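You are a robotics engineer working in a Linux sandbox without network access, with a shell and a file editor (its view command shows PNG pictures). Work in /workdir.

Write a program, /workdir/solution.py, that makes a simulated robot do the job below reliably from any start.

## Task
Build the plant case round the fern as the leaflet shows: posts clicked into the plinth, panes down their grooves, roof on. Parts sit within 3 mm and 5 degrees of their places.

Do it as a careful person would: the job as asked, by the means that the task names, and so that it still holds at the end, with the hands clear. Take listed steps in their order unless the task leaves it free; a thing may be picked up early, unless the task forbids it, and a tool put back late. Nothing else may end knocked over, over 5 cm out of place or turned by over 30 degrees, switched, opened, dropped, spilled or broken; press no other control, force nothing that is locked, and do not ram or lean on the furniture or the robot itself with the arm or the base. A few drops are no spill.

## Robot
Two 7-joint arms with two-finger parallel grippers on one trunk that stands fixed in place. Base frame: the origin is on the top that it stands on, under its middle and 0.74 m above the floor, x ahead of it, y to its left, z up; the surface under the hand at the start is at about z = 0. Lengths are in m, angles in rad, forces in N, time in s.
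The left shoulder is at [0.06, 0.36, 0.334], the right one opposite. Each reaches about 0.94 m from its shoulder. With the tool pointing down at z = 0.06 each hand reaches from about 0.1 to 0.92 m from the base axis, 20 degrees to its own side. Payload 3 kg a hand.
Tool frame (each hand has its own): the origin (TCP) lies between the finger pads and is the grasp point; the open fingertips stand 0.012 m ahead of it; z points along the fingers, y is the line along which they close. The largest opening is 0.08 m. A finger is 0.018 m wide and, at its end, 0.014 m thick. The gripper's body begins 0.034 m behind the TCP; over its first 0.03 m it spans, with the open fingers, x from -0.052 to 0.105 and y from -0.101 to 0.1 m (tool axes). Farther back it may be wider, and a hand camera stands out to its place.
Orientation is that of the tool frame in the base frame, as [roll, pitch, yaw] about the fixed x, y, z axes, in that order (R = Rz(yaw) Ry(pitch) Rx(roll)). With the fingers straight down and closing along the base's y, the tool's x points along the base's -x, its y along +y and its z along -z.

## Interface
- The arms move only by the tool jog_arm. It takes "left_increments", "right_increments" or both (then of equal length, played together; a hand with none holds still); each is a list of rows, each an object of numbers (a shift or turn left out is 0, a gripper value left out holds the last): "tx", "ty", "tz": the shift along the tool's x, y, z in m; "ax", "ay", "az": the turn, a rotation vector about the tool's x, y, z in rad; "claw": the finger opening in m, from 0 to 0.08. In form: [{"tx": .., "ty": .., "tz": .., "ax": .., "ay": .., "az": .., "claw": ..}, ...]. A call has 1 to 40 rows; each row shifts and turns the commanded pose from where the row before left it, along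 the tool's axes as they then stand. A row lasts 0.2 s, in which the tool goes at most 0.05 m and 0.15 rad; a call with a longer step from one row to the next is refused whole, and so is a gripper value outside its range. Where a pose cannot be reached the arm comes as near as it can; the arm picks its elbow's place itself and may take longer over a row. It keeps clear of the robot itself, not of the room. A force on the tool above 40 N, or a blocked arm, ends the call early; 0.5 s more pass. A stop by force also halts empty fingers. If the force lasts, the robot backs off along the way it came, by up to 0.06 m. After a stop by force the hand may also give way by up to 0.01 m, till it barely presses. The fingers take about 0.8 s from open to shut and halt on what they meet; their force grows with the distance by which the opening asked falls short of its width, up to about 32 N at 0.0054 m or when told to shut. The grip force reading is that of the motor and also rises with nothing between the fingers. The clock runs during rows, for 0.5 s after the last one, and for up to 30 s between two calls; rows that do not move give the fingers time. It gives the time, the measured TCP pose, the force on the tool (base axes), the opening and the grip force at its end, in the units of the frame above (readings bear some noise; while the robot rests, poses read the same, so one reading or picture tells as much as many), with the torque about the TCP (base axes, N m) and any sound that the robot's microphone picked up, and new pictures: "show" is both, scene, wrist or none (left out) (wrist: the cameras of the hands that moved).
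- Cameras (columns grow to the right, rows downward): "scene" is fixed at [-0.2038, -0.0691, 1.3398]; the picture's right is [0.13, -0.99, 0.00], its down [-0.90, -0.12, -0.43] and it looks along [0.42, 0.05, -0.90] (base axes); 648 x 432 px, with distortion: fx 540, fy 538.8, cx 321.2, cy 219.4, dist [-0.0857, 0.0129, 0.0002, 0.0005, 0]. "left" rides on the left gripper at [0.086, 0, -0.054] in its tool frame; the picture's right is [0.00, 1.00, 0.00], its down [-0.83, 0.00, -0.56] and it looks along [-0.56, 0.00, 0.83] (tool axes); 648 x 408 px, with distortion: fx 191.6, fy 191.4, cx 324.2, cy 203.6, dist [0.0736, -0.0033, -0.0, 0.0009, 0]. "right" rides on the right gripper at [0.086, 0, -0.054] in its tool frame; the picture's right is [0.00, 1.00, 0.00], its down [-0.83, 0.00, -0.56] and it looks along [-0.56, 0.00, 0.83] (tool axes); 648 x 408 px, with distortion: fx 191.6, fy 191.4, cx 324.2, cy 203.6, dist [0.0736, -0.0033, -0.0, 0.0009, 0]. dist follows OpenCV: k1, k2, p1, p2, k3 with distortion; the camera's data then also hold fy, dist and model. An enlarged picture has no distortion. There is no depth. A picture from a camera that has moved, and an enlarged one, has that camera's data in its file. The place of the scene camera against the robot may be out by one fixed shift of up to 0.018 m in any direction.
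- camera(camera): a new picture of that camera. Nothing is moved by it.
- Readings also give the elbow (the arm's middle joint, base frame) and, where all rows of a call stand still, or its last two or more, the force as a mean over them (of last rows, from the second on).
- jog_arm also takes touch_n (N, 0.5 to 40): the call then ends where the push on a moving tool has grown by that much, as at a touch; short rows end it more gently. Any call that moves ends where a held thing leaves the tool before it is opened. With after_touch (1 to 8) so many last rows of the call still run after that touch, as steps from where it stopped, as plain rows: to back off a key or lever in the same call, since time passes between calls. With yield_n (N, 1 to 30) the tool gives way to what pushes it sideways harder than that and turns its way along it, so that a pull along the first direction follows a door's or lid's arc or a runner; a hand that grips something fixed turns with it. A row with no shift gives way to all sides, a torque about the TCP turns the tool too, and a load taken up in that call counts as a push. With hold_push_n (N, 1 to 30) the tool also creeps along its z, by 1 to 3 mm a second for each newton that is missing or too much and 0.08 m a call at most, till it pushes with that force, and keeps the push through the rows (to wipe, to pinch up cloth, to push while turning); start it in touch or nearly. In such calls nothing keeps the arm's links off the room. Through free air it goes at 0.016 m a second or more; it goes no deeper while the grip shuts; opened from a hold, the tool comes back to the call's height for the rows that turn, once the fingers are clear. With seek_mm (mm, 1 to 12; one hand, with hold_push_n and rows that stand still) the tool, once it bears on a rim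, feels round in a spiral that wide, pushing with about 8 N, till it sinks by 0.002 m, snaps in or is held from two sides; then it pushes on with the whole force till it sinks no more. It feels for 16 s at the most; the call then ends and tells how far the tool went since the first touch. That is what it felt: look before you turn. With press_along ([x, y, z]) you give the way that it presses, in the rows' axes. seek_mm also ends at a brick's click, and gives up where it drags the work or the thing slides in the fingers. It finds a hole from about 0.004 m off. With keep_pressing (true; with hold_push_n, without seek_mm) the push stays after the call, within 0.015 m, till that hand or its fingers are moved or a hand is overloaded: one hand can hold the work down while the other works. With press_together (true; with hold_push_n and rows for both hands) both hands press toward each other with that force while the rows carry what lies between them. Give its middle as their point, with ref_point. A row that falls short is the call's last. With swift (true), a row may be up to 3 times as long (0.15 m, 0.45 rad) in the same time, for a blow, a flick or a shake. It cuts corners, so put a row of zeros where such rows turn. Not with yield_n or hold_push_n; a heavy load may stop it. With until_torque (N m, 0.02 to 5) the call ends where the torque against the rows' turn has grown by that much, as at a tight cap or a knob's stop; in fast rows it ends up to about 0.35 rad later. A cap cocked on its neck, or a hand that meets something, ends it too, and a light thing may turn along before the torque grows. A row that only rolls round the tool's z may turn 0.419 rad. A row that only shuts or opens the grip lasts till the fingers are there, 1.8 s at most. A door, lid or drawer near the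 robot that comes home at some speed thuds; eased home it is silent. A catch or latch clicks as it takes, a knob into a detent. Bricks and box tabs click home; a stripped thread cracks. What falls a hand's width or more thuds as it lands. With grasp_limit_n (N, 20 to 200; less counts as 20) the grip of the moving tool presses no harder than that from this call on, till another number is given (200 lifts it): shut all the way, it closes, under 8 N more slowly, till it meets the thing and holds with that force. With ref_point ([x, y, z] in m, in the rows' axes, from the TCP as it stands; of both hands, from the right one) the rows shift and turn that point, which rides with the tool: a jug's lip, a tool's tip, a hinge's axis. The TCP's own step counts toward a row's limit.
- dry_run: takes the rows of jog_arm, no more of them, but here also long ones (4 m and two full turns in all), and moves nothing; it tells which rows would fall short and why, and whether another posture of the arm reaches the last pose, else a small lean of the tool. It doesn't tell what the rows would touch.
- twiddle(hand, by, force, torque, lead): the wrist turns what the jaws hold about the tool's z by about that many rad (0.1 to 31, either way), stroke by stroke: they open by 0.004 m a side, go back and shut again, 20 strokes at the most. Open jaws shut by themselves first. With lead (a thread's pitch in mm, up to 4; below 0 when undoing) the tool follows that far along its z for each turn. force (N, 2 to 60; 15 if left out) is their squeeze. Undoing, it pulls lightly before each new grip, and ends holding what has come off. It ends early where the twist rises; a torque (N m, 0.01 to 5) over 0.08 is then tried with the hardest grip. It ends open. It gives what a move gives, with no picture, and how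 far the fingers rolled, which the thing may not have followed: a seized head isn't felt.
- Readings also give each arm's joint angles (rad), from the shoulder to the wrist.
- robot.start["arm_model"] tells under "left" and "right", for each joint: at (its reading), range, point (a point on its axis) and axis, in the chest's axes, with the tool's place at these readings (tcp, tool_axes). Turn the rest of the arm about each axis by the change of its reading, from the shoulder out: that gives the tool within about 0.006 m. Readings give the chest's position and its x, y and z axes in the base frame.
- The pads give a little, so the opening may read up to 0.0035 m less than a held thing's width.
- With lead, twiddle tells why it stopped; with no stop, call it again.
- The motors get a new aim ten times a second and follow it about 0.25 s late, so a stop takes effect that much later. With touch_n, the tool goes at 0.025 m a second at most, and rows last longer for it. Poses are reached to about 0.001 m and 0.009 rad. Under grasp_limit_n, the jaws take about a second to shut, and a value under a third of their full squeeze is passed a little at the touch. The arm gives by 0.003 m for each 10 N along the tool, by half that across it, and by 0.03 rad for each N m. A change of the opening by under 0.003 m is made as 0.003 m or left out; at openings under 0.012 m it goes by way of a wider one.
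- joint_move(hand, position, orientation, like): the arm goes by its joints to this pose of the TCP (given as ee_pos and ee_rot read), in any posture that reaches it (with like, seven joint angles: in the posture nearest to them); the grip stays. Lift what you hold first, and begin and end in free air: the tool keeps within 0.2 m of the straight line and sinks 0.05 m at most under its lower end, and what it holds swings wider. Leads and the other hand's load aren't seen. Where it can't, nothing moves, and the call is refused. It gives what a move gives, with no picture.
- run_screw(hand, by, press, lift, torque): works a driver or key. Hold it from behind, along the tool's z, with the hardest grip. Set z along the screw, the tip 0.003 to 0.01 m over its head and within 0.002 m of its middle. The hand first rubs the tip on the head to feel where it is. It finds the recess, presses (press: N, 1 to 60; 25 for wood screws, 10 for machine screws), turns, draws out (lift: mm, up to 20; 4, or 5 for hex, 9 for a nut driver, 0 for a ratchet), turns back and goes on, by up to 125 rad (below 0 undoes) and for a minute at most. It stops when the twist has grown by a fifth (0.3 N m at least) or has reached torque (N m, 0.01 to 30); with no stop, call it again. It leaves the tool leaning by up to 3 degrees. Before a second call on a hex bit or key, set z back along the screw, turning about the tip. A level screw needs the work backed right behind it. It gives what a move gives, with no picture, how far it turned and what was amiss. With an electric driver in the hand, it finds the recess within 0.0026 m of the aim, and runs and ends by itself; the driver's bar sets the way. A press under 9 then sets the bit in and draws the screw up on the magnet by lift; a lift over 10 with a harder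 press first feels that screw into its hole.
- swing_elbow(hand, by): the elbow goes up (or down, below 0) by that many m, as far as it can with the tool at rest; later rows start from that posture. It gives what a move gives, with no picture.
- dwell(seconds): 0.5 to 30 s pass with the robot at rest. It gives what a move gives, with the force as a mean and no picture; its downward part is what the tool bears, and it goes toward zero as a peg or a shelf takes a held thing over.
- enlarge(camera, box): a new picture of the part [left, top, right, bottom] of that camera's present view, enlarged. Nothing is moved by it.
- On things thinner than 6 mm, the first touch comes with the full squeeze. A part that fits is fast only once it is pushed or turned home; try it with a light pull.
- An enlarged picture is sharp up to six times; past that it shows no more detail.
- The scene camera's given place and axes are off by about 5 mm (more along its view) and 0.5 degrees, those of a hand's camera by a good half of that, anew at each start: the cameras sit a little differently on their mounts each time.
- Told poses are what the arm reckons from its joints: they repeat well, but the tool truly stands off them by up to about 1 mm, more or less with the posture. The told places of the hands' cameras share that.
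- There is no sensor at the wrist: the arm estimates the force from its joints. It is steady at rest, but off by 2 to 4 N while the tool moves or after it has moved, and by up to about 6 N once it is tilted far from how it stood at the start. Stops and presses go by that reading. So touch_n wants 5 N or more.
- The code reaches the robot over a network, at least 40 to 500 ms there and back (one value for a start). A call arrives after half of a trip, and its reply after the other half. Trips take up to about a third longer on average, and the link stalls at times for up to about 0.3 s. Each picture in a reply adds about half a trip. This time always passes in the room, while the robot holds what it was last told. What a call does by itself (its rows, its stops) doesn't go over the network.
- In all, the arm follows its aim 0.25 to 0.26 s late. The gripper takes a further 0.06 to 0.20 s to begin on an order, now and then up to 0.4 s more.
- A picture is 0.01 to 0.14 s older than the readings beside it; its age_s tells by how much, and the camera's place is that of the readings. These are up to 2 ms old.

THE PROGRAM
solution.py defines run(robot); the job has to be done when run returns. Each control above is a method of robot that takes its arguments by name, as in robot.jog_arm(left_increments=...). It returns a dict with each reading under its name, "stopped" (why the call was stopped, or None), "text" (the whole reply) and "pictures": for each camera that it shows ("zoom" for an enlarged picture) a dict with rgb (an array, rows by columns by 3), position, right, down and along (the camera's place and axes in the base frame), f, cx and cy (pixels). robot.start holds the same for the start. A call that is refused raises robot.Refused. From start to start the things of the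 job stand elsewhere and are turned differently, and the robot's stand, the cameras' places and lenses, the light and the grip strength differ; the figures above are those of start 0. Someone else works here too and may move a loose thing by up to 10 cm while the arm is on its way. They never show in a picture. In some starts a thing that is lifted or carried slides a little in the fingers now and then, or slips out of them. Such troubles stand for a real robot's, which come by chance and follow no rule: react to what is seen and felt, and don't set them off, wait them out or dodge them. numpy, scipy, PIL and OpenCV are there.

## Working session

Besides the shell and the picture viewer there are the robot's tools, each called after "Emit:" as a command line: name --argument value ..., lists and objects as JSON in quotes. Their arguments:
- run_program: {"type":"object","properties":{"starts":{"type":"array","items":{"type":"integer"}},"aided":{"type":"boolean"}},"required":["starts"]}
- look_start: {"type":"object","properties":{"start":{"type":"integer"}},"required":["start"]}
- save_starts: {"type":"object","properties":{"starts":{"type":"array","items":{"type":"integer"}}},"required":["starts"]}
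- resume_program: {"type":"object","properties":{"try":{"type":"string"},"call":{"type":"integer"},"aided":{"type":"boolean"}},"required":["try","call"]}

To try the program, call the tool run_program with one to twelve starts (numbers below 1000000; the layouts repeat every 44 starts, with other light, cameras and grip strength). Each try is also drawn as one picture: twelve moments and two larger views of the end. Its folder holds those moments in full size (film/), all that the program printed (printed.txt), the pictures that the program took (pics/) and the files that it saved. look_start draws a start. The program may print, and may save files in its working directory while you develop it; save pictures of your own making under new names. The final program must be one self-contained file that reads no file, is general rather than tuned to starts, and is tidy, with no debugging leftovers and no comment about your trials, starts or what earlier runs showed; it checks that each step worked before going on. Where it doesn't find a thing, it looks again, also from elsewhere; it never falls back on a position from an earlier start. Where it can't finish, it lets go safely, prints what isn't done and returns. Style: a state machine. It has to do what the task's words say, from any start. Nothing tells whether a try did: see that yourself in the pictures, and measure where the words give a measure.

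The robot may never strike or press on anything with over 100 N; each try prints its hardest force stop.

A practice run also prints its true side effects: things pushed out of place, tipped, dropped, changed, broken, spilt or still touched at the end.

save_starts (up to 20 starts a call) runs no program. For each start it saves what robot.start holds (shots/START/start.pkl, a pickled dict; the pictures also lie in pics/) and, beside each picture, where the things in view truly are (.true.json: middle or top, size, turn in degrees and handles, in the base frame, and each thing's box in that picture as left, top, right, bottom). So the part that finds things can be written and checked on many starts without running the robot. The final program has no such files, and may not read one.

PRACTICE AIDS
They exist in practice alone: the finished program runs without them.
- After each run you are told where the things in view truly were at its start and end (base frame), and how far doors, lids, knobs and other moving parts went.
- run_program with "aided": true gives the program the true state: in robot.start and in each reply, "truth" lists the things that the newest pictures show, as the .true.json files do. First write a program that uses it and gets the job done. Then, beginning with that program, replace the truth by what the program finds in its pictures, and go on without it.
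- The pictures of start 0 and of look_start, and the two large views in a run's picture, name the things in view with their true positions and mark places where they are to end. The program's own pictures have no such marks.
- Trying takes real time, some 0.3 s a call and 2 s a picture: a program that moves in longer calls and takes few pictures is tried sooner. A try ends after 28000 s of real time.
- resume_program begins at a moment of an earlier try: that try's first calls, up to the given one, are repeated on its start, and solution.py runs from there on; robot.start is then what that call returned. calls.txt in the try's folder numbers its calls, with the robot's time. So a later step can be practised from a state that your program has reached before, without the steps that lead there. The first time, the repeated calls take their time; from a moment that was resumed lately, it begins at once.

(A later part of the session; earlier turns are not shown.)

```bash
cd /workdir && cat dev/m3_parts.py
```

```text
# ---------------------------------------------------------------- the parts

@dataclass(eq=False)
class Grip:
    pose: np.ndarray    # of the tool, in the part's frame
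    width: float        # of what the fingers hold
    cost: float = 0.0
    squeeze: float = 200
    skew: float = 0.0   # the hand comes turned by this much, and the closing fingers turn the part
    play: tuple = None  # if it is not the usual one for the part
    pinch: bool = False     # the fingertips rest on the part as they close

    @property
    def open_pose(self):
        return self.pose @ upright((0, 0, 0), self.skew * DEG)

    def holds_at(self, opening):
        return abs(opening - self.width) <= min(0.003, 0.6 * self.width)


@dataclass(eq=False)
class Kind:
    """A kind of part. Its frame has the origin under its middle and z along its height."""
    name: str
    shape: Shape
    tiers: list         # boxes that cover it, the widest first: half length, half width, height
    period: int         # degrees about z after which it is the same again
    marks: np.ndarray
    rests: list         # the ways in which it may stand
    least_merit: float  # of its colours' score times its edges' support, seen from afar
    grips: list
    opening: float      # of the fingers round it
    seats: list         # in the plinth's frame
    depth: float        # how far it sinks into a seat
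    rise: float         # how far over a seat it is brought at first
    vantage: tuple = (0.0, 0.006)       # how far back from a seat's mouth, and how far over it, both are seen well
    play: tuple = (2, 0.4, 2, 0.7, 3, 0.7)      # doubt of how it sits in the fingers: mm and degrees, in the tool's axes
    slips: list = ()            # the swings (degrees) and slides between the pads that the hand's camera can tell apart
    falls: list = ()            # the ways in which it may lie after a fall
    spare_grips: list = ()      # grips with which it can only be laid aside, or passed to the other hand
    slant: float = 0.55         # the sine of the steepest line along which the fingers may close on it

    @property
    def size(self):
        return np.max(self.tiers, 0)

    @property
    def corners(self):
        x, y, z = self.size
        return np.array(list(product((-x, x), (-y, y), (0, z))))

    @property
    def balls(self):
        """Middles of balls of BALL radius that fill it."""
        halves = np.maximum(self.size * [1, 1, 0.5] - 0.01, 0)
        spans = [np.linspace(-half, half, 1 + int(np.ceil(half / 0.014))) for half in halves]
        return np.array(list(product(*spans))) + UP * self.size[2] / 2

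    def standoff(self, tool):
        """From where the hand comes to a grip, and where it goes from it: from the side if it lies that flat."""
        if self in PANES:
            return tool @ frame(-EZ * 0.07)
        return tool @ frame(-EZ * 0.06) if lean_of(tool) < 125 * DEG else shifted(tool, UP * 0.07)

    def hand_fits(self, tool, blocks, opening=None):
        """Whether the hand has room at a pose, with its fingers closing level enough and not pointing up."""
        balls = hand_balls(self.opening if opening is None else opening)
        return (tool[2, 2] < 0.1 and abs(tool[2, 1]) < self.slant
                and (block_distance(carry(tool, balls[:, :3]), blocks) - balls[:, 3]).min() > -0.002)


LYING = turn(EY * 90 * DEG)
FERN = Kind(
    "fern", fern_shape(), [(0.0275, 0.0275, 0.051), (0.0245, 0.0245, 0.101)], 15, FERN_MARKS,
    rests=[frame(UP * 0.004), frame(UP * PLINTH_TOP)] + turned(frame(UP * 0.028, LYING), 360, 15), least_merit=0.09,
    grips=[Grip(hand_down(UP * 0.042, 0, tilt * DEG), 0.0542, cost, 20) for tilt, cost in ((65, 0.0), (61, 1.5), (72, 2.0))]
    + [Grip(hand_down(UP * height, 0, tilt * DEG), 0.049, 12, 20)
       for height, tilt in ((0.076, 0), (0.081, 22), (0.083, 42))],
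    opening=0.074, seats=[frame(UP * PLINTH_TOP)], depth=0.0076, rise=0.075, play=(0.03, 0.01, 0.03, 0.01, 0.05, 0.01),
    spare_grips=[Grip(hand_down(UP * height, 0, tilt * DEG) @ upright(-EZ * back, roll), width, cost)
                 for height, tilt, back, width, cost in ((0.042, 100, 0, 0.0542, 0), (0.02, 100, 0, 0.0495, 1),
                                                         (0.02, 128, 0, 0.0495, 1), (0.042, 90, 0.007, 0.0542, 3))
                 for roll in (0, np.pi)])


def lying_grip(height, tilt, cost, skew=0.0, spare=0.002):
    """A grip on a lying post that keeps the fingertips off the bench."""
    back = 0.012 * abs(np.sin(tilt * DEG)) + 0.009 * abs(np.cos(tilt * DEG)) - 0.009 + spare
    pose = hand_down([np.sign(tilt) * back, 0, height], 0, tilt * DEG)
    return Grip(pose, 0.018, cost, skew=skew, play=(0.25, 0.6, 0.25, 0.8, 0.1, 0.8))


FLAT_GRIP = lying_grip(0.126, -45, 8)
POST = Kind(
    "post", post_shape(), [(0.009, 0.009, POST_HEIGHT)], 90, POST_MARKS, rests=[frame(UP * 0.01)], least_merit=0.2,
    grips=[Grip(hand_down(UP * height, 0, tilt * DEG), 0.018, cost) for height, tilt, cost in (
        (0.122, 0, 0.5), (0.122, 20, 0), (0.124, 40, 0.5), (0.135, 25, 3), (0.135, 45, 3.5), (0.124, -25, 4))]
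    + [FLAT_GRIP, lying_grip(0.11, -52, 9)],
    opening=0.04, seats=[frame([*SOCKET * corner, PLINTH_TOP - PEG_HEIGHT]) for corner in CORNERS], depth=PEG_HEIGHT, rise=0.17,
    play=(0.25, 0.6, 0.25, 0.8, 1.3, 0.8),
    falls=[rest for height in (0.012, 0.025) for rest in turned(frame([-0.08, 0, height], LYING), 180, 4)],
    spare_grips=[lying_grip(height, tilt, 30 * abs(height - 0.08) + abs(skew) / 8 + 300 * spare, skew, spare)
                 for spare, skew, height, tilt in product((0.002, 0.008), (0, -28, 28), (0.08, 0.125, 0.028), (-90, 90))])


def rail_grips(half):
    """A pane's rail stands a little proud of the glass, so the fingertips can pinch it on a pane that lies."""
    return [Grip(frame([share * (half - 0.022), 0.015, 0.124], np.c_[side * EX, side * EZ, -EY] @ turn(EY * tilt * DEG)),
                 0.013, 3 + 2 * abs(share) + abs(tilt) / 4, pinch=True)
            for tilt, share, side in product((0, -25, 25), (0, -0.5, 0.5, -1, 1), (-1, 1))]


def face_grips(half):
    """Grips on a pane's faces, from all round: each at the corner or along the edge that it comes to first."""
    reach = np.array([half, 0, PANE_HEIGHT / 2]) - [0.018, 0, 0.018]
    tools = [(hand_down(UP * PANE_HEIGHT / 2 + reach * spot, 0, tilt * DEG), np.array(spot))
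             for tilt, spot in product(range(0, 360, 30), product((-1, 0, 1), [0], (-1, 0, 1)))]
    return [Grip(tool, 0.006, np.abs(spot).sum()) for tool, spot in tools if -spot @ tool[:3, 2] > np.abs(tool[:3, 2]).sum() - 0.01]


LONG_PANE, SHORT_PANE = (Kind(
    name, pane_shape(half), [(half, 0.004, PANE_HEIGHT)], 180, pane_marks(half),
    rests=turned(frame(UP * BOARD), 180, 5), least_merit=0.15,
    grips=[Grip(hand_down([0.0545 - half, 0, 0.107]), 0.004)],      # under the rail, where the camera sees the pane's end
    opening=0.024, seats=[upright((side * x, side * y, PLINTH_TOP), yaw) for side in (1, -1)],
    depth=POST_HEIGHT - PEG_HEIGHT, rise=0.18, vantage=(0.009, 0.015), slips=[(swing, 0) for swing in range(-32, 33, 8)],
    falls=turned(frame(UP * BOARD), 180, 5), spare_grips=rail_grips(half) + face_grips(half), slant=0.75)
    for name, half, x, y, yaw in (("long pane", 0.0745, 0, SOCKET[1], 0), ("short pane", 0.0545, SOCKET[0], 0, 90 * DEG)))
ROOF = Kind(
    "roof", roof_shape(),
    [(0.094 - 0.0125 * k, 0.074 - 0.014 * k, 0.018 + 0.008 * k) for k in range(5)] + [(0.012, 0.012, 0.076)],
    180, ROOF_MARKS,
    rests=turned(frame(UP * BOARD), 180, 4), least_merit=0.15,
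    grips=[Grip(hand_down(UP * 0.065, yaw * DEG), 0.022, cost)      # the camera best sees past its long side
           for yaw, cost in ((90, 0), (50, 6), (130, 6), (0, 8))],
    opening=0.05, seats=[frame(UP * POST_HEIGHT)], depth=0.007, rise=0.052, vantage=(0.035, 0.015),
    slips=[(0, 0), (-7, 0), (7, 0), (0, 0.006), (0, 0.012)], falls=turned(frame(UP * 0.154), 180, 4))
PANES = (LONG_PANE, SHORT_PANE)
FLAT_PANE = [rest for z in (0.004, 0.012, 0.02) for rest in turned(frame([0, PANE_HEIGHT / 2, z], turn(EX * 90 * DEG)), 180, 5)]
RACKS = {POST: ((0.03, 0.03), 0.027), **dict.fromkeys(PANES, ((0.042, 0.015), 0.037))}      # half sizes, height
BOARD_HALF = (0.16, 0.15)
BOARD_BEYOND = {(POST,): 0.105, PANES: -0.0365}     # how far a board's middle lies beyond the middle of the row on it
KINDS = [FERN, POST, LONG_PANE, SHORT_PANE, ROOF]       # in the leaflet's order


def room_taken(kind, pose, margin=0.0):
    """Upright blocks that cover a part."""
    level = upright(pose[:3, 3] * [1, 1, 0], np.arctan2(*pose[1::-1, np.argmin(np.abs(pose[2, ::2])) * 2]))
    blocks = []
    for x, y, z in kind.tiers:
        corners = carry(inverse(level) @ pose, list(product((-x, x), (-y, y), (0, z))))
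        low, high = corners.min(0), corners.max(0)
        blocks.append(block(level @ frame((low + high) / 2), (high - low)[:2] / 2, high[2], radius=margin))
    return blocks


def board_under(row, beyond):
    """The board that carries a row of parts, as a block without top or bottom."""
    middles = np.array([part.middle for part in row])
    along = np.linalg.svd(middles - middles.mean(0))[2][0]
    yaw = wrap(np.arctan2(along[1], along[0]), 90 * DEG)
    return block(upright(middles.mean(0), yaw) @ frame(EX * beyond), BOARD_HALF, 1, -1)


def doubt(across, up, lean, spin):
    return np.array([across, across, up, lean * DEG, lean * DEG, spin * DEG])


def nearest_turn(kind, pose, like):
    """Of the poses in which the part looks as it does at this one, the one that is nearest to another."""
    twist = yaw_of(inverse(pose) @ like)
    return pose @ upright((0, 0, 0), twist if kind is FERN else twist - wrap(twist, kind.period * DEG))


@dataclass
class Way:
    """How the hand gets to a part at a pose, and away with it; or back the other way."""
    cost: float
    index: int = 0              # which of the poses it serves
    pose: np.ndarray = None     # of the part, turned as the grip needs it
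    posture: np.ndarray = None  # where the way begins


LIFT = 0.05     # a part is drawn up this far from where it was taken


def best_way(arm, kind, grip, poses, blocks, rise=None, extra=None, lift=LIFT, **how):
    """The cheapest way for an arm to take a part from one of the poses or, from a rise above it, to put it there."""
    options = [(k, pose @ upright((0, 0, 0), yaw * DEG)) for k, pose in enumerate(poses) for yaw in range(0, 360, kind.period)]
    options = [(k, pose) for k, pose in options if kind.hand_fits(pose @ grip, blocks)]
    if not options:
        return Way(np.inf)
    ways = [[shifted(pose @ grip, UP * (rise or lift)), pose @ grip, kind.standoff(pose @ grip)] for _, pose in options]
    costs, postures = arm.postures([way[::-1] for way in ways] if rise else ways, blocks, kind.opening, NO_LOAD, **how)
    costs += [10 * abs(way[1][2, 1]) + (extra[k] if extra else 0) for way, (k, _) in zip(ways, options)]
    best = np.argmin(costs)
    return Way(costs[best], *options[best], postures[best])


class Part(Body):
    def __init__(self, kind, pose):
        super().__init__(kind.shape, pose)
        self.kind, self.seat, self.origin = kind, None, pose
        self.flat = False       # it lies with its whole length on a level surface
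        self.taken = None       # its pose in the hand, by the grip and by what was felt since
        self.play = None        # the doubt of that

    @property
    def middle(self):
        return carry(self.pose, UP * self.kind.size[2] / 2)

    @property
    def lies(self):
        return lean_of(self.pose) > 30 * DEG

    @property
    def askew(self):
        """It lies, or is a pane that does not stand straight."""
        return lean_of(self.pose) > (2.5 if self.kind in PANES else 30) * DEG

    @property
    def fallen(self):
        return lean_of(self.origin) > 30 * DEG

    @property
    def may_lean(self):
        """A fern on the plinth may stand with one edge on the ring."""
        return self.kind is FERN and not self.lies and self.pose[2, 3] > 0.015

    @property
    def surroundings(self):
        return carry(self.pose, self.kind.corners * [1.2, 1.2, 1 + 0.3 * self.lies] - UP * 0.015 * self.lies)

    def has_room_for(self, grip, blocks):
        return any(self.kind.hand_fits(self.pose @ upright((0, 0, 0), yaw * DEG) @ grip.open_pose, blocks)
                   for yaw in range(0, 360, self.kind.period))

    def from_behind(self, way):
        """Poses of the shut hand from which it pushes the lying part along a level way."""
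        balls, own = carry(self.pose, self.kind.balls), room_taken(self.kind, self.pose)
        across = np.cross(UP, way)
        for share in (0, -0.4, 0.4):
            line = self.middle + share * np.ptp(balls @ across) * across - np.arange(0, 0.15, 0.002)[:, None] * way
            near = line[block_distance(line, own) < 0.009]
            touch = (near[-1] if len(near) else line[0]) + UP * 0.012
            for yaw, tilt in product(range(0, 360, 30), (0, 25, -25, 50, -50)):
                start = hand_down(touch - 0.009 * way, yaw * DEG, tilt * DEG)
                if self.kind.hand_fits(start, own, 0):
                    yield start

    def from_above(self, opening):
        """Poses of the hand just over the glass of a lying pane."""
        balls, own = hand_balls(opening), room_taken(self.kind, frame())
        for x, z, yaw, tilt in product((0, -0.02, 0.02), (0.062, 0.035, 0.09), range(0, 360, 45), (0, 25, -25)):
            start = hand_down(carry(self.pose, [x, 0, z]) + UP * 0.024, yaw * DEG, tilt * DEG)
            if (block_distance(carry(inverse(self.pose) @ start, balls[:, :3]), own) - balls[:, 3]).min() > -0.002:
                yield start

    def square_up(self):
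        """A lying post has two faces upright, and one that lies flat is level."""
        axis = unit(self.pose[:3, 2] * [1, 1, not self.flat])
        side = unit(np.cross(UP, axis))
        pose = frame(self.middle - axis * POST_HEIGHT / 2, np.c_[np.cross(side, axis), side, axis])
        self.pose = nearest_turn(POST, pose, self.pose)

    def guesses(self):
        """The poses in which it would look much the same from afar."""
        if self.may_lean:
            leans = [frame(rotation=turn(15 * DEG * np.array(axis))) for axis in round_about(1, 0)]
            return [self.pose] + [self.pose @ frame(UP * 0.04) @ lean @ frame(-UP * 0.037) for lean in leans]
        if self.kind in PANES and self.askew:
            return [self.pose, self.pose @ frame(UP * PANE_HEIGHT, turn(EY * np.pi))]
        if self.kind is not POST or self.lies:
            return [self.pose]
        return [self.pose @ upright((0, 0, 0), twist * DEG) for twist in (0, -30, 30)]

    def locate(self, views, guesses, others=(), scales=(1, 0.4)):
        """Fits the loose part to the views, from the best of the guesses."""
        kind = self.kind
        if self.askew:
            spread = doubt(0.004, 0.002, 0.3, 5) if self.flat else doubt(0.004, 0.004, 6, 5)
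        elif kind in (FERN, ROOF):
            spread = doubt(0.004, 0.004, 4 if self.may_lean else 1.5, 0 if kind is FERN else 5)
        else:
            spread = doubt(0.004, 0.0015, 0.7, 10 if kind is POST else 5)
        shape = pane_shape(kind.size[0], foot=True) if kind in PANES and self.askew else kind.shape
        bodies = [Body(shape, guess) for guess in guesses]
        for body, scale in product(bodies, scales):
            body.doubt = scale * spread
            FIT(Fit(views, [body], others).run())
        best = max(bodies, key=lambda body: body.support)
        self.pose, self.support = nearest_turn(kind, best.pose, self.pose), best.support
        if kind is POST and self.lies:
            ends = [self.pose, self.pose @ frame(UP * (POST_HEIGHT + PEG_HEIGHT), turn(EY * np.pi))]
            self.pose = max(ends, key=lambda pose: self.peg_evidence(views, pose))

    def peg_evidence(self, views, pose):
        """Only its peg tells one end of a post from the other."""
        peg = Body(peg_shape(), pose, doubt(0.0003, 0.0003, 0.3, 0.3))
        peg.shape.edges = peg.shape.edges[peg.shape.edges[..., 2].min(1) < 0.001]
        Fit(views, [peg], [Body(self.shape, pose)]).run()
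        return peg.seen * (peg.support - 0.2)

    def spot_in_hand(self, view, holder):
        """Finds a held pane by its green frame in a view of the other hand, however far it has swung and slid."""
        marks = frame_marks(self.kind.size[0])
        swung = [frame(rotation=turn(EY * swing * DEG)) @ self.taken for swing in range(-60, 61, 3)]
        slides = np.array(list(product(np.arange(-0.07, 0.07, 0.004), [0], np.arange(-0.02, 0.04, 0.004))))
        points = np.array([carry(pose, marks[:, :3]) + slides[:, None] for pose in swung])
        pixels = view.pixels(carry(inverse(view.camera) @ holder.pose, points)).reshape(-1, len(marks), 2)
        scores = pick_pixels(cv2.GaussianBlur(colour_layers(view)[..., GREEN], (0, 0), 1.2), pixels) @ marks[:, 4]
        swing, slide = divmod(scores.argmax(), len(slides))
        self.pose = shifted(swung[swing], slides[slide])

    def locate_across(self, views, holder):
        """Fits a held pane to views of the other hand."""
        body = Body(pane_shape(self.kind.size[0], foot=True), holder.pose @ self.pose)
        for scale in (1, 0.4):
            body.doubt = scale * doubt(0.0025, 0.0025, 2, 2)
            FIT(Fit(views, [body], [Body(gripper_shape(holder.opening), holder.pose)]).run())
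        self.pose, self.support = inverse(holder.pose) @ body.pose, body.support

    def locate_in_hand(self, view):
        """Fits the held part to a view. Between the pads it may have slid down or swung, but no more than that."""
        if not self.kind.slips:
            self.pose = self.taken
            return
        change = self.pose @ inverse(self.taken)
        guesses = [frame(change[:3, 3] * [1, 0, 1], turn(EY * turn_of(change[:3, :3])[1])) @ self.taken]
        guesses += [frame(rotation=turn(EY * swing * DEG)) @ self.taken @ frame(-UP * slide) for swing, slide in self.kind.slips]
        bodies = [Body(self.shape, guess, self.play, held=True) for guess in guesses]
        for body in bodies:
            Fit([view], [body]).run()
        bodies[0].support += 0.02
        self.pose = max(bodies, key=lambda body: body.support).pose
```

```bash
cd /workdir && cat dev/m0_head.py; ls runs/048_start4069 runs/048_start4069/pics | head -60
```

```text
"""Builds the plant case round the fern: fern, four posts, long panes, short panes, roof."""
from collections import Counter, deque
from contextlib import suppress
from dataclasses import dataclass
from functools import lru_cache, partial
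from itertools import islice, product

import cv2
import numpy as np
from scipy.ndimage import gaussian_filter
from scipy.sparse.csgraph import dijkstra
from scipy.spatial.distance import cdist
from scipy.spatial.transform import Rotation

UP = np.array([0.0, 0.0, 1.0])
EX, EY, EZ = np.eye(3)
DEG = np.pi / 180


class Trouble(Exception):
    """A step did not work; the state machine looks again and tries anew."""


class NoWay(Trouble):
    """An arm has no free way to a posture; it has touched nothing."""


# ---------------------------------------------------------------- frames

def turn(vector):
    return Rotation.from_rotvec(vector).as_matrix()


def turn_of(matrix):
    return Rotation.from_matrix(matrix).as_rotvec()


def frame(position=(0, 0, 0), rotation=np.eye(3)):
    out = np.eye(4)
    out[:3, :3], out[:3, 3] = rotation, position
    return out


def upright(position, yaw=0.0):
    return frame(position, turn(UP * yaw))


def shifted(pose, by):
    return frame(pose[:3, 3] + by, pose[:3, :3])


def carry(pose, points):
    return np.asarray(points) @ pose[:3, :3].T + pose[:3, 3]


def inverse(pose):
    return frame(-pose[:3, :3].T @ pose[:3, 3], pose[:3, :3].T)


def between(a, b, share):
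    spin = turn_of(b[:3, :3] @ a[:3, :3].T)
    return frame(a[:3, 3] + share * (b[:3, 3] - a[:3, 3]), turn(spin * share) @ a[:3, :3])


def gap(a, b):
    """Distance and angle between two poses."""
    return np.linalg.norm(a[:3, 3] - b[:3, 3]), np.linalg.norm(turn_of(a[:3, :3] @ b[:3, :3].T))


def yaw_of(pose):
    return np.arctan2(pose[1, 0], pose[0, 0])


def lean_of(pose):
    return np.arccos(np.clip(pose[2, 2], -1, 1))


def unit(vector):
    return vector / np.linalg.norm(vector, axis=-1, keepdims=True)


def wrap(angle, period=2 * np.pi):
    return (angle + period / 2) % period - period / 2


def hand_down(position, yaw=0.0, tilt=0.0):
    """Fingers down, closing along y turned by yaw; a tilt lifts the camera's side."""
    return frame(position, turn(UP * yaw) @ np.diag([-1.0, 1.0, -1.0]) @ turn(EY * tilt))


runs/048_start4069:
calls.txt
film
film.png
pics
printed.txt
solution.py

runs/048_start4069/pics:
000_left.json
000_left.png
000_right.json
000_right.png
000_scene.json
000_scene.png
006_left.json
006_left.png
008_left.json
008_left.png
011_left.json
011_left.png
015_right.json
015_right.png
017_right.json
017_right.png
019_right.json
019_right.png
022_zoom.json
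022_zoom.png
024_zoom.json
024_zoom.png
027_zoom.json
027_zoom.png
033_zoom.json
033_zoom.png
036_zoom.json
036_zoom.png
038_zoom.json
038_zoom.png
047_zoom.json
047_zoom.png
055_zoom.json
055_zoom.png
058_zoom.json
058_zoom.png
069_zoom.json
069_zoom.png
070_zoom.json
070_zoom.png
079_zoom.json
079_zoom.png
088_zoom.json
088_zoom.png
092_zoom.json
092_zoom.png
093_zoom.json
093_zoom.png
1003_left.json
1003_left.png
1004_zoom.json
```

```bash
cd /workdir && cat dev/rec.py; cat build.sh; cut -c1-170 runs/048_start4069/calls.txt | sed -n 1,12p; wc -l runs/048_start4069/calls.txt
```

```text
# ---- development only: records pictures and calls
import pickle, time, sys, warnings; warnings.simplefilter('ignore')
np.set_printoptions(precision=4,suppress=True,linewidth=200)
LOG=open('log.txt','w'); REC=[None]
def _pp(p): return '%s rot %s'%(np.round(p[:3,3]*1000,1),np.round(Rotation.from_matrix(p[:3,:3]).as_euler('xyz',degrees=True),2))
def _s(x):
    if isinstance(x,Body): return '<%s %s%s sup %.2f/%.0f>'%(x.kind.name if hasattr(x,'kind') else 'case','held ' if x.held else '',_pp(x.pose),x.support,x.seen)
    if isinstance(x,np.ndarray) and x.shape==(4,4): return _pp(x)
    if isinstance(x,(float,np.floating)): return '%.4f'%x
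    return str(x)
NAMES={'fern':'potted button fern','post':'corner post','roof':'hipped roof','long pane':'long pane','short pane':'short pane','case':'slate plinth'}
def TRACE(*a):
    print('  #',*[_s(x) for x in a],file=LOG,flush=True)
    r=REC[0]
    for x in a:
        if isinstance(x,Body) and r.last.get('truth'):
            k=getattr(x,'kind',None); P=r.job.arm.pose@x.pose if x.held else x.pose; c=carry(P,[0,0,k.size[2]/2 if k else .015])
            T=[t for t in r.last['truth'] if t['name']==NAMES[k.name if k else 'case']]
            if T:
                t=min(T,key=lambda t:np.linalg.norm(t['centre']-c))
                print('    truth',t['name'],t['centre'],'yaw',t['yaw'],'tilt',t['tilt'],'mine-true',np.round((c-t['centre'])*1000,1),'yaw %.1f tilt %.1f'%(yaw_of(P)/DEG,lean_of(P)/DEG),file=LOG,flush=True)
def FIT(f):
    r=REC[0]
    pickle.dump([(t.view.n,t.pixels,(lambda w,s:s*np.exp(-(w/t.sigma)**2/4))(*t.match(np.zeros(len(f.state)),3))) for t in f.last],open('f%03d.pkl'%r.n,'wb'))
    return f
_vi=View.__init__
def _vi2(s,*a): _vi(s,*a); s.n=REC[0].n
View.__init__=_vi2
class Recorder:
    def __init__(s,robot):
        s.robot=robot; s.start=robot.start; s.Refused=robot.Refused; s.last=dict(robot.start); s.n=0; s.job=None; REC[0]=s; s.seen={}
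    def __getattr__(s,name):
        def call(**kw):
            f=sys._getframe(1); names=[]
            while f: names.append(f.f_code.co_name); f=f.f_back
            label=names[names.index('run')-1]
            s.n+=1
            try: r=getattr(s.robot,name)(**kw)
            except s.Refused as e: print(s.n,label,name,'REFUSED',e,{k:np.round(v,2) for k,v in kw.items() if k in('position','like')},'from',np.round(s.last[kw['hand']+'_joint angles'],2) if 'hand' in kw else '',file=LOG,flush=True); s.n-=1; raise
            s.last={**s.last,**r}
            for cam,pic in (r.get('pictures') or {}).items():
                p=dict(pic); p['rgb']=cv2.imencode('.png',pic['rgb'][:,:,::-1])[1]; hand=kw.get('camera',cam); j=s.job
                state=dict(plinth=j.plinth and j.plinth.pose,part=j.part and (j.part.kind.name,j.part.pose,j.part.held),built=[(b.kind.name,b.seat) for b in j.built],loose=[(b.kind.name,b.pose) for b in j.loose])
                pickle.dump(dict(pic=p,hand=hand,label=label,state=state,mount=next((a.mount for a in j.arms if a.hand==hand),np.eye(4)),rep={k:v for k,v in s.last.items() if k not in('pictures','arm_model','text')}),open('v%03d.pkl'%s.n,'wb'))
            h=kw.get('hand') or ('left' if 'left_increments' in kw else 'right' if 'right_increments' in kw else None)
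            how={k:v for k,v in kw.items() if k in('touch_n','box','camera')}
            if h:
                A=[a for a in s.job.arms if a.hand==h][0]; E=(np.array(r[h+'_ee_pos'])-(kw['position'] if 'position' in kw else A.aim[:3,3]))*1000
                how['e']=' '.join('%.1f'%e for e in E)
            if h: print(s.n,label,name[:3],h,'t',r['t'],r[h+'_ee_pos'],r[h+'_ee_rot'],'F',r[h+'_contact_force'],'o',r[h+'_opening'],how or '',(r['stopped'] or '').split(';')[0][:130],'HEARD '+r['heard'] if r.get('heard') else '',file=LOG,flush=True)
            else: print(s.n,label,name,how,'HEARD '+r['heard'] if r.get('heard') else '',file=LOG,flush=True)
            return r
        return call
_print=print
def print(*a,**k):
    _print(*a,**k)
    if 'file' not in k: _print('!!',*a,file=LOG,flush=True)
def _hash(r): return int(abs(sum(r.start['left_ee_pos']))*1e4)+int(r.start['pictures']['scene']['rgb'].sum())%1000
_tk=Job.take
def take(j):
    if OFFSET and j.part.kind in PANES and j.part in j.loose and j.seating and not j.part.askew:
        g=np.random.default_rng(_hash(j.robot)+j.robot.n); x,sw=OFFSET[g.integers(len(OFFSET))]; print('test offset',x,sw); G=j.grip.pose
        j.part.pose=j.part.pose@frame(EX*x+EZ*abs(sw)*.0003)@G@frame(rotation=turn(EY*sw*DEG))@inverse(G)
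        j.arm.move(j.part.kind.standoff(j.part.pose@j.grip.pose))
    return _tk(j)
Job.take=take; OFFSET=None
RESUME=None; FIRST='approach'; DROP=None; UNTIL=None
_sw=Arm.swing
def swing(a,q):
    j=a.job; D=j.__dict__.get('drop')
    if D and j.holds() and j.part.kind.name==D['kind'] and sum(b.kind is j.part.kind for b in j.built)==D['nth'] and not D.get('done'):
        D['done']=True
        p0=a.pose; _sw(a,a.posture+(q-a.posture)*D['frac']); v=a.pose[:3,:3].T@unit(a.pose[:3,3]-p0[:3,3])*0.012
        c=min(.08,j.grip.width+.016); a.jog([dict(tx=v[0],ty=v[1],tz=v[2],claw=c) for c in (c,c,c,c)]); a.aim=a.pose; a.grip(0.0)
        raise Trouble('dropped by the test')
    _sw(a,q)
Arm.swing=swing
def snapshot(j):
    ix=lambda L,x:[k for k,y in enumerate(L) if y is x][0]
    pickle.dump(dict(names=[k.name for k in KINDS],start=j.robot.start,plinth=j.plinth.pose,room=j.room,leaflet=j.leaflet,row=j.row,racks=j.racks,boards=j.boards,loose=[(ix(KINDS,p.kind),p.pose) for p in j.loose],built=[(ix(KINDS,p.kind),ix(p.kind.seats,p.seat),p.pose) for p in j.built],
        arms=[(a.mount,a.aim) for a in j.arms],n=j.robot.n,arm=j.arm and ix(j.arms,j.arm),last={k:v for k,v in j.robot.last.items() if k!='pictures'}) | dict(start=None),open('s%03d.pkl'%j.robot.n,'wb'))
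_ap=Job.approach
def approach(j):
    snapshot(j)
    if UNTIL and len(j.built)>=(UNTIL if UNTIL>0 else j.until) and not any(p.lies for p in j.loose) and not any(map(j.missing,KINDS)): print('enough'); return None
    return _ap(j)
Job.approach=approach
_rc=Job.recover
def recover(j):
    import traceback
    return _rc(j)
def _wrap(name):
    f=getattr(Job,name)
    def g(j,*a):
        try: return f(j,*a)
        except (ValueError,IndexError):
            import traceback; traceback.print_exc(file=LOG); raise
    g.__name__=name; g.__code__=g.__code__.replace(co_name=name); setattr(Job,name,g)
for _n in 'survey present inspect take_over sight push carry_over'.split(): _wrap(_n)
def run(robot):
    r=Recorder(robot)
    if RESUME:
        S=pickle.load(open('/workdir/runs/%s/s%03d.pkl'%RESUME,'rb')); r.start=pickle.load(open('/workdir/runs/%s/start.pkl'%RESUME[0],'rb')); r.last={**S['last'],**r.last}; r.n=S['n']
    pickle.dump(r.start,open('start.pkl','wb'))
    j=Job(r); r.job=j
    global DROP,OFFSET
    if DROP=='mix':
        u=np.random.default_rng(_hash(r)+5).random(); DROP='long pane' if u<.33 else 'short pane' if u<.66 else None
        if not DROP:
            OFFSET=[(.03,0),(-.03,0),(0,22),(0,-22),(0,0),(0,0),(.015,0)]; print('offsets')
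            for k in PANES: k.grips[0].width=.005
    if DROP:
        g=np.random.default_rng(int(abs(sum(r.start['left_ee_pos']))*1e4)+int(r.start['pictures']['scene']['rgb'].sum())%1000); K=[k for k in KINDS if k.name==DROP][0]
        j.drop=dict(kind=DROP,nth=int(g.integers(min(2,len(K.seats)))),frac=g.uniform(.2,.7)); j.until=sum(len(k.seats) for k in KINDS[:KINDS.index(K)])+j.drop['nth']+1; print(j.drop)
    if RESUME:
        j.reply={**j.reply,**r.last}; j.plinth=Body(plinth_shape(),S['plinth']); j.leaflet=S.get('leaflet') or leaflet_blocks(S['room'][0][0]-.095,S['room'][0][1],S['room'][0][4]); j.row=S['row'] if 'row' in S else np.array([S['corner'][0][0]-.81,S['corner'][1][1]+.8]); j.racks=S.get('racks') or [block(p,*RACKS[KINDS[k]]) for k,p in pickle.load(open('/workdir/runs/%s/s031.pkl'%RESUME[0],'rb'))['loose'] if KINDS[k] in RACKS]; j.loose=[Part(KINDS[k],p) for k,p in S['loose']]; j.calibrated=list(j.arms)
        j.boards=S.get('boards') or [board_under([Part(KINDS[k],p) for k,p in pickle.load(open('/workdir/runs/%s/s031.pkl'%RESUME[0],'rb'))['loose'] if KINDS[k] in kinds],beyond) for kinds,beyond in BOARD_BEYOND.items()]
        for k,s,p in S['built']: b=Part(KINDS[k],p); b.seat=KINDS[k].seats[s]; j.built.append(b)
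        for a,(m,aim) in zip(j.arms,S['arms']): a.mount,a.aim=m,aim
        j.arm=None if S['arm'] is None else j.arms[S['arm']]; j.begin=getattr(j,FIRST)
    j.run(); import resource; print('t',r.last['t'],'calls',r.n,'cpu %.0f'%time.process_time(),'MB',resource.getrusage(0).ru_maxrss//1024)
#!/bin/bash
# build.sh dev [RUN CALL] -> solution.py with recorder (resuming from a snapshot) ; build.sh final -> tidy
cd /workdir
if [ "$1" = final ]; then
  cat dev/m0_head.py dev/m1_motion.py dev/m2_vision.py dev/m2b_find.py dev/m3_parts.py dev/m4_job.py | python3 tools/strip.py > solution.py
else
  cat dev/m0_head.py dev/m1_motion.py dev/m2_vision.py dev/m2b_find.py dev/m3_parts.py dev/m4_job.py dev/rec.py > solution.py
  [ -n "$2" ] && echo "RESUME=('$2',$3)" >> solution.py
fi
python3 -m py_compile solution.py && wc -l solution.py
1 1.4 s jog_arm
2 2.6 s jog_arm
3 5.3 s joint_move
4 6.6 s joint_move
5 6.7 s camera
6 8.6 s joint_move
7 8.7 s camera
8 10.4 s joint_move
9 10.5 s camera
10 12.5 s joint_move
11 15.5 s joint_move
12 15.6 s camera
979 runs/048_start4069/calls.txt
```

View /workdir/runs/048_start4069/film.png

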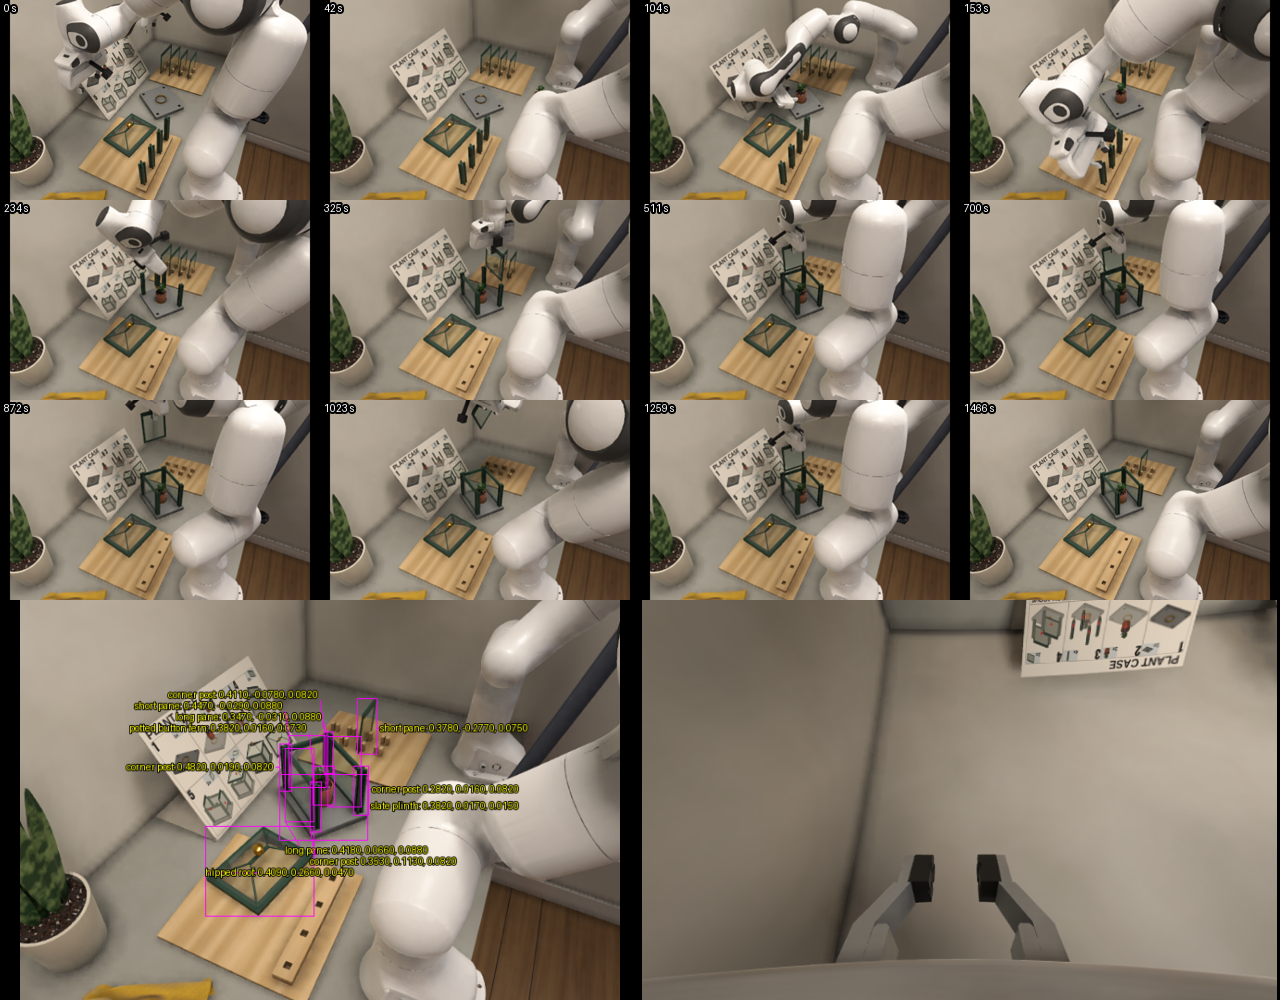

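```bash
cd /workdir && awk '$2>380 && $2<500' runs/048_start4069/calls.txt | tr '\n' ';'; echo; ls runs/048_start4069/pics | grep png | sort -n | tr '\n' ' ' | cut -c1-2500; cat tools/mont.py; cat runs/048_start4069/pics/022_zoom.json
```

```text
248 380.1 s jog_arm;249 382.1 s jog_arm;250 382.2 s enlarge;251 388.4 s jog_arm;252 390.0 s jog_arm;253 391.4 s jog_arm;254 392.8 s jog_arm;255 392.9 s enlarge;256 393.0 s enlarge;257 395.0 s jog_arm;258 397.5 s joint_move;259 399.2 s joint_move;260 401.4 s joint_move;261 403.6 s joint_move;262 406.4 s jog_arm;263 406.5 s enlarge;264 407.6 s jog_arm;265 407.6 s enlarge;266 408.8 s jog_arm;267 415.0 s jog_arm;268 416.7 s joint_move;269 419.8 s joint_move;270 419.9 s camera;271 421.8 s joint_move;272 421.9 s camera;273 423.4 s joint_move;274 423.5 s camera;275 425.1 s joint_move;276 425.2 s camera;277 426.9 s joint_move;278 429.0 s joint_move;279 431.2 s joint_move;280 431.3 s camera;281 433.2 s joint_move;282 433.3 s camera;283 434.9 s joint_move;284 435.0 s camera;285 436.6 s joint_move;286 436.7 s camera;287 457.7 s jog_arm;288 459.9 s joint_move;289 461.4 s joint_move;290 464.1 s joint_move;291 466.8 s joint_move;292 469.6 s jog_arm;293 469.8 s enlarge;294 471.6 s jog_arm;295 471.7 s enlarge;296 472.8 s jog_arm;297 476.2 s jog_arm;298 477.4 s jog_arm;299 479.0 s jog_arm;300 481.6 s joint_move;301 481.7 s camera;302 483.4 s jog_arm;303 486.0 s jog_arm;304 486.1 s camera;305 486.7 s enlarge;306 488.2 s jog_arm;307 489.0 s jog_arm;308 489.1 s camera;309 489.8 s enlarge;310 491.3 s jog_arm;311 492.1 s jog_arm;312 492.1 s camera;313 492.8 s enlarge;314 494.5 s jog_arm;315 495.9 s jog_arm;316 496.7 s jog_arm;317 497.5 s jog_arm;318 498.3 s jog_arm;
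000_left.png 000_right.png 000_scene.png 006_left.png 008_left.png 011_left.png 015_right.png 017_right.png 019_right.png 022_zoom.png 024_zoom.png 027_zoom.png 033_zoom.png 036_zoom.png 038_zoom.png 047_zoom.png 055_zoom.png 058_zoom.png 069_zoom.png 070_zoom.png 079_zoom.png 088_zoom.png 092_zoom.png 093_zoom.png 104_zoom.png 105_zoom.png 110_zoom.png 112_zoom.png 119_zoom.png 123_left.png 124_zoom.png 135_zoom.png 136_zoom.png 140_zoom.png 146_zoom.png 150_zoom.png 151_zoom.png 162_zoom.png 163_zoom.png 167_zoom.png 174_zoom.png 177_left.png 178_zoom.png 189_zoom.png 190_zoom.png 197_zoom.png 199_zoom.png 207_right.png 210_right.png 211_zoom.png 219_zoom.png 224_zoom.png 225_zoom.png 230_zoom.png 232_zoom.png 239_right.png 242_right.png 243_zoom.png 251_zoom.png 257_zoom.png 258_zoom.png 265_zoom.png 267_zoom.png 275_left.png 278_left.png 279_zoom.png 287_zoom.png 292_zoom.png 293_zoom.png 301_zoom.png 303_zoom.png 308_left.png 310_left.png 312_left.png 315_left.png 319_right.png 321_right.png 323_right.png 325_right.png 333_zoom.png 335_zoom.png 341_left.png 345_left.png 346_zoom.png 349_left.png 350_zoom.png 353_left.png 354_zoom.png 361_zoom.png 373_left.png 374_zoom.png 377_left.png 378_zoom.png 385_zoom.png 390_left.png 391_zoom.png 398_zoom.png 409_left.png 410_zoom.png 413_left.png 414_zoom.png 422_zoom.png 436_right.png 437_zoom.png 440_left.png 443_left.png 444_zoom.png 451_zoom.png 463_left.png 464_zoom.png 471_zoom.png 484_right.png 486_right.png 488_right.png 490_right.png 494_left.png 497_left.png 498_zoom.png 505_zoom.png 517_left.png 518_zoom.png 524_zoom.png 531_right.png 532_zoom.png 535_zoom.png 545_left.png 546_zoom.png 548_zoom.png 557_left.png 560_left.png 561_zoom.png 568_zoom.png 579_left.png 580_zoom.png 587_zoom.png 593_left.png 594_zoom.png 600_zoom.png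 611_left.png 612_zoom.png 615_left.png 616_zoom.png 620_zoom.png 628_right.png 629_zoom.png 632_left.png 635_left.png 636_zoom.png 643_zoom.png 654_left.png 655_zoom.png 663_zoom.png 675_right.png 677_right.png 679_right.png 681_right.png 685_left.png 689_left.png 690_zoom.png 697_zoom.png 702_left.png 703_zoom.png 709_zoom.png 716_right.png 717_zoom.png 719_zoom.png 730_left.png 731_zoom.png 733_zoom.png 741_left.png 744_left.png 745_zoom.png 752_zoom.png 758_left.png 759_zoom.png 762_left.png 763_zoom.png 770_zoom.png 781_left.png 782_zoom.png 785_left.png 786_zoom.png 793_zoom.png 798_left.png 799_zoom.png 806_zoom.png 820_right.png 821_zoom.png 824_left.png 827_left.png 828_
import sys,cv2,numpy as np
out=sys.argv[1]; cols=int(sys.argv[2]); fs=sys.argv[3:]
ims=[cv2.imread(f) for f in fs]
h=max(i.shape[0] for i in ims); w=max(i.shape[1] for i in ims)
rows=(len(ims)+cols-1)//cols
M=np.zeros((rows*h,cols*w,3),np.uint8)
for k,i in enumerate(ims):
    M[k//cols*h:k//cols*h+i.shape[0],k%cols*w:k%cols*w+i.shape[1]]=i
    cv2.putText(M,fs[k][-28:],(k%cols*w+4,k//cols*h+14),0,0.45,(0,255,255),1)
cv2.imwrite(out,M)
{"position": [0.3302, 0.079, 0.2035], "right": [0.7653, 0.6436, -0.0044], "down": [0.5354, -0.6328, 0.5594], "along": [0.3572, -0.4304, -0.8289], "f": 329.9, "cx": 357.3, "cy": 320.7, "age_s": 0.056}
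```

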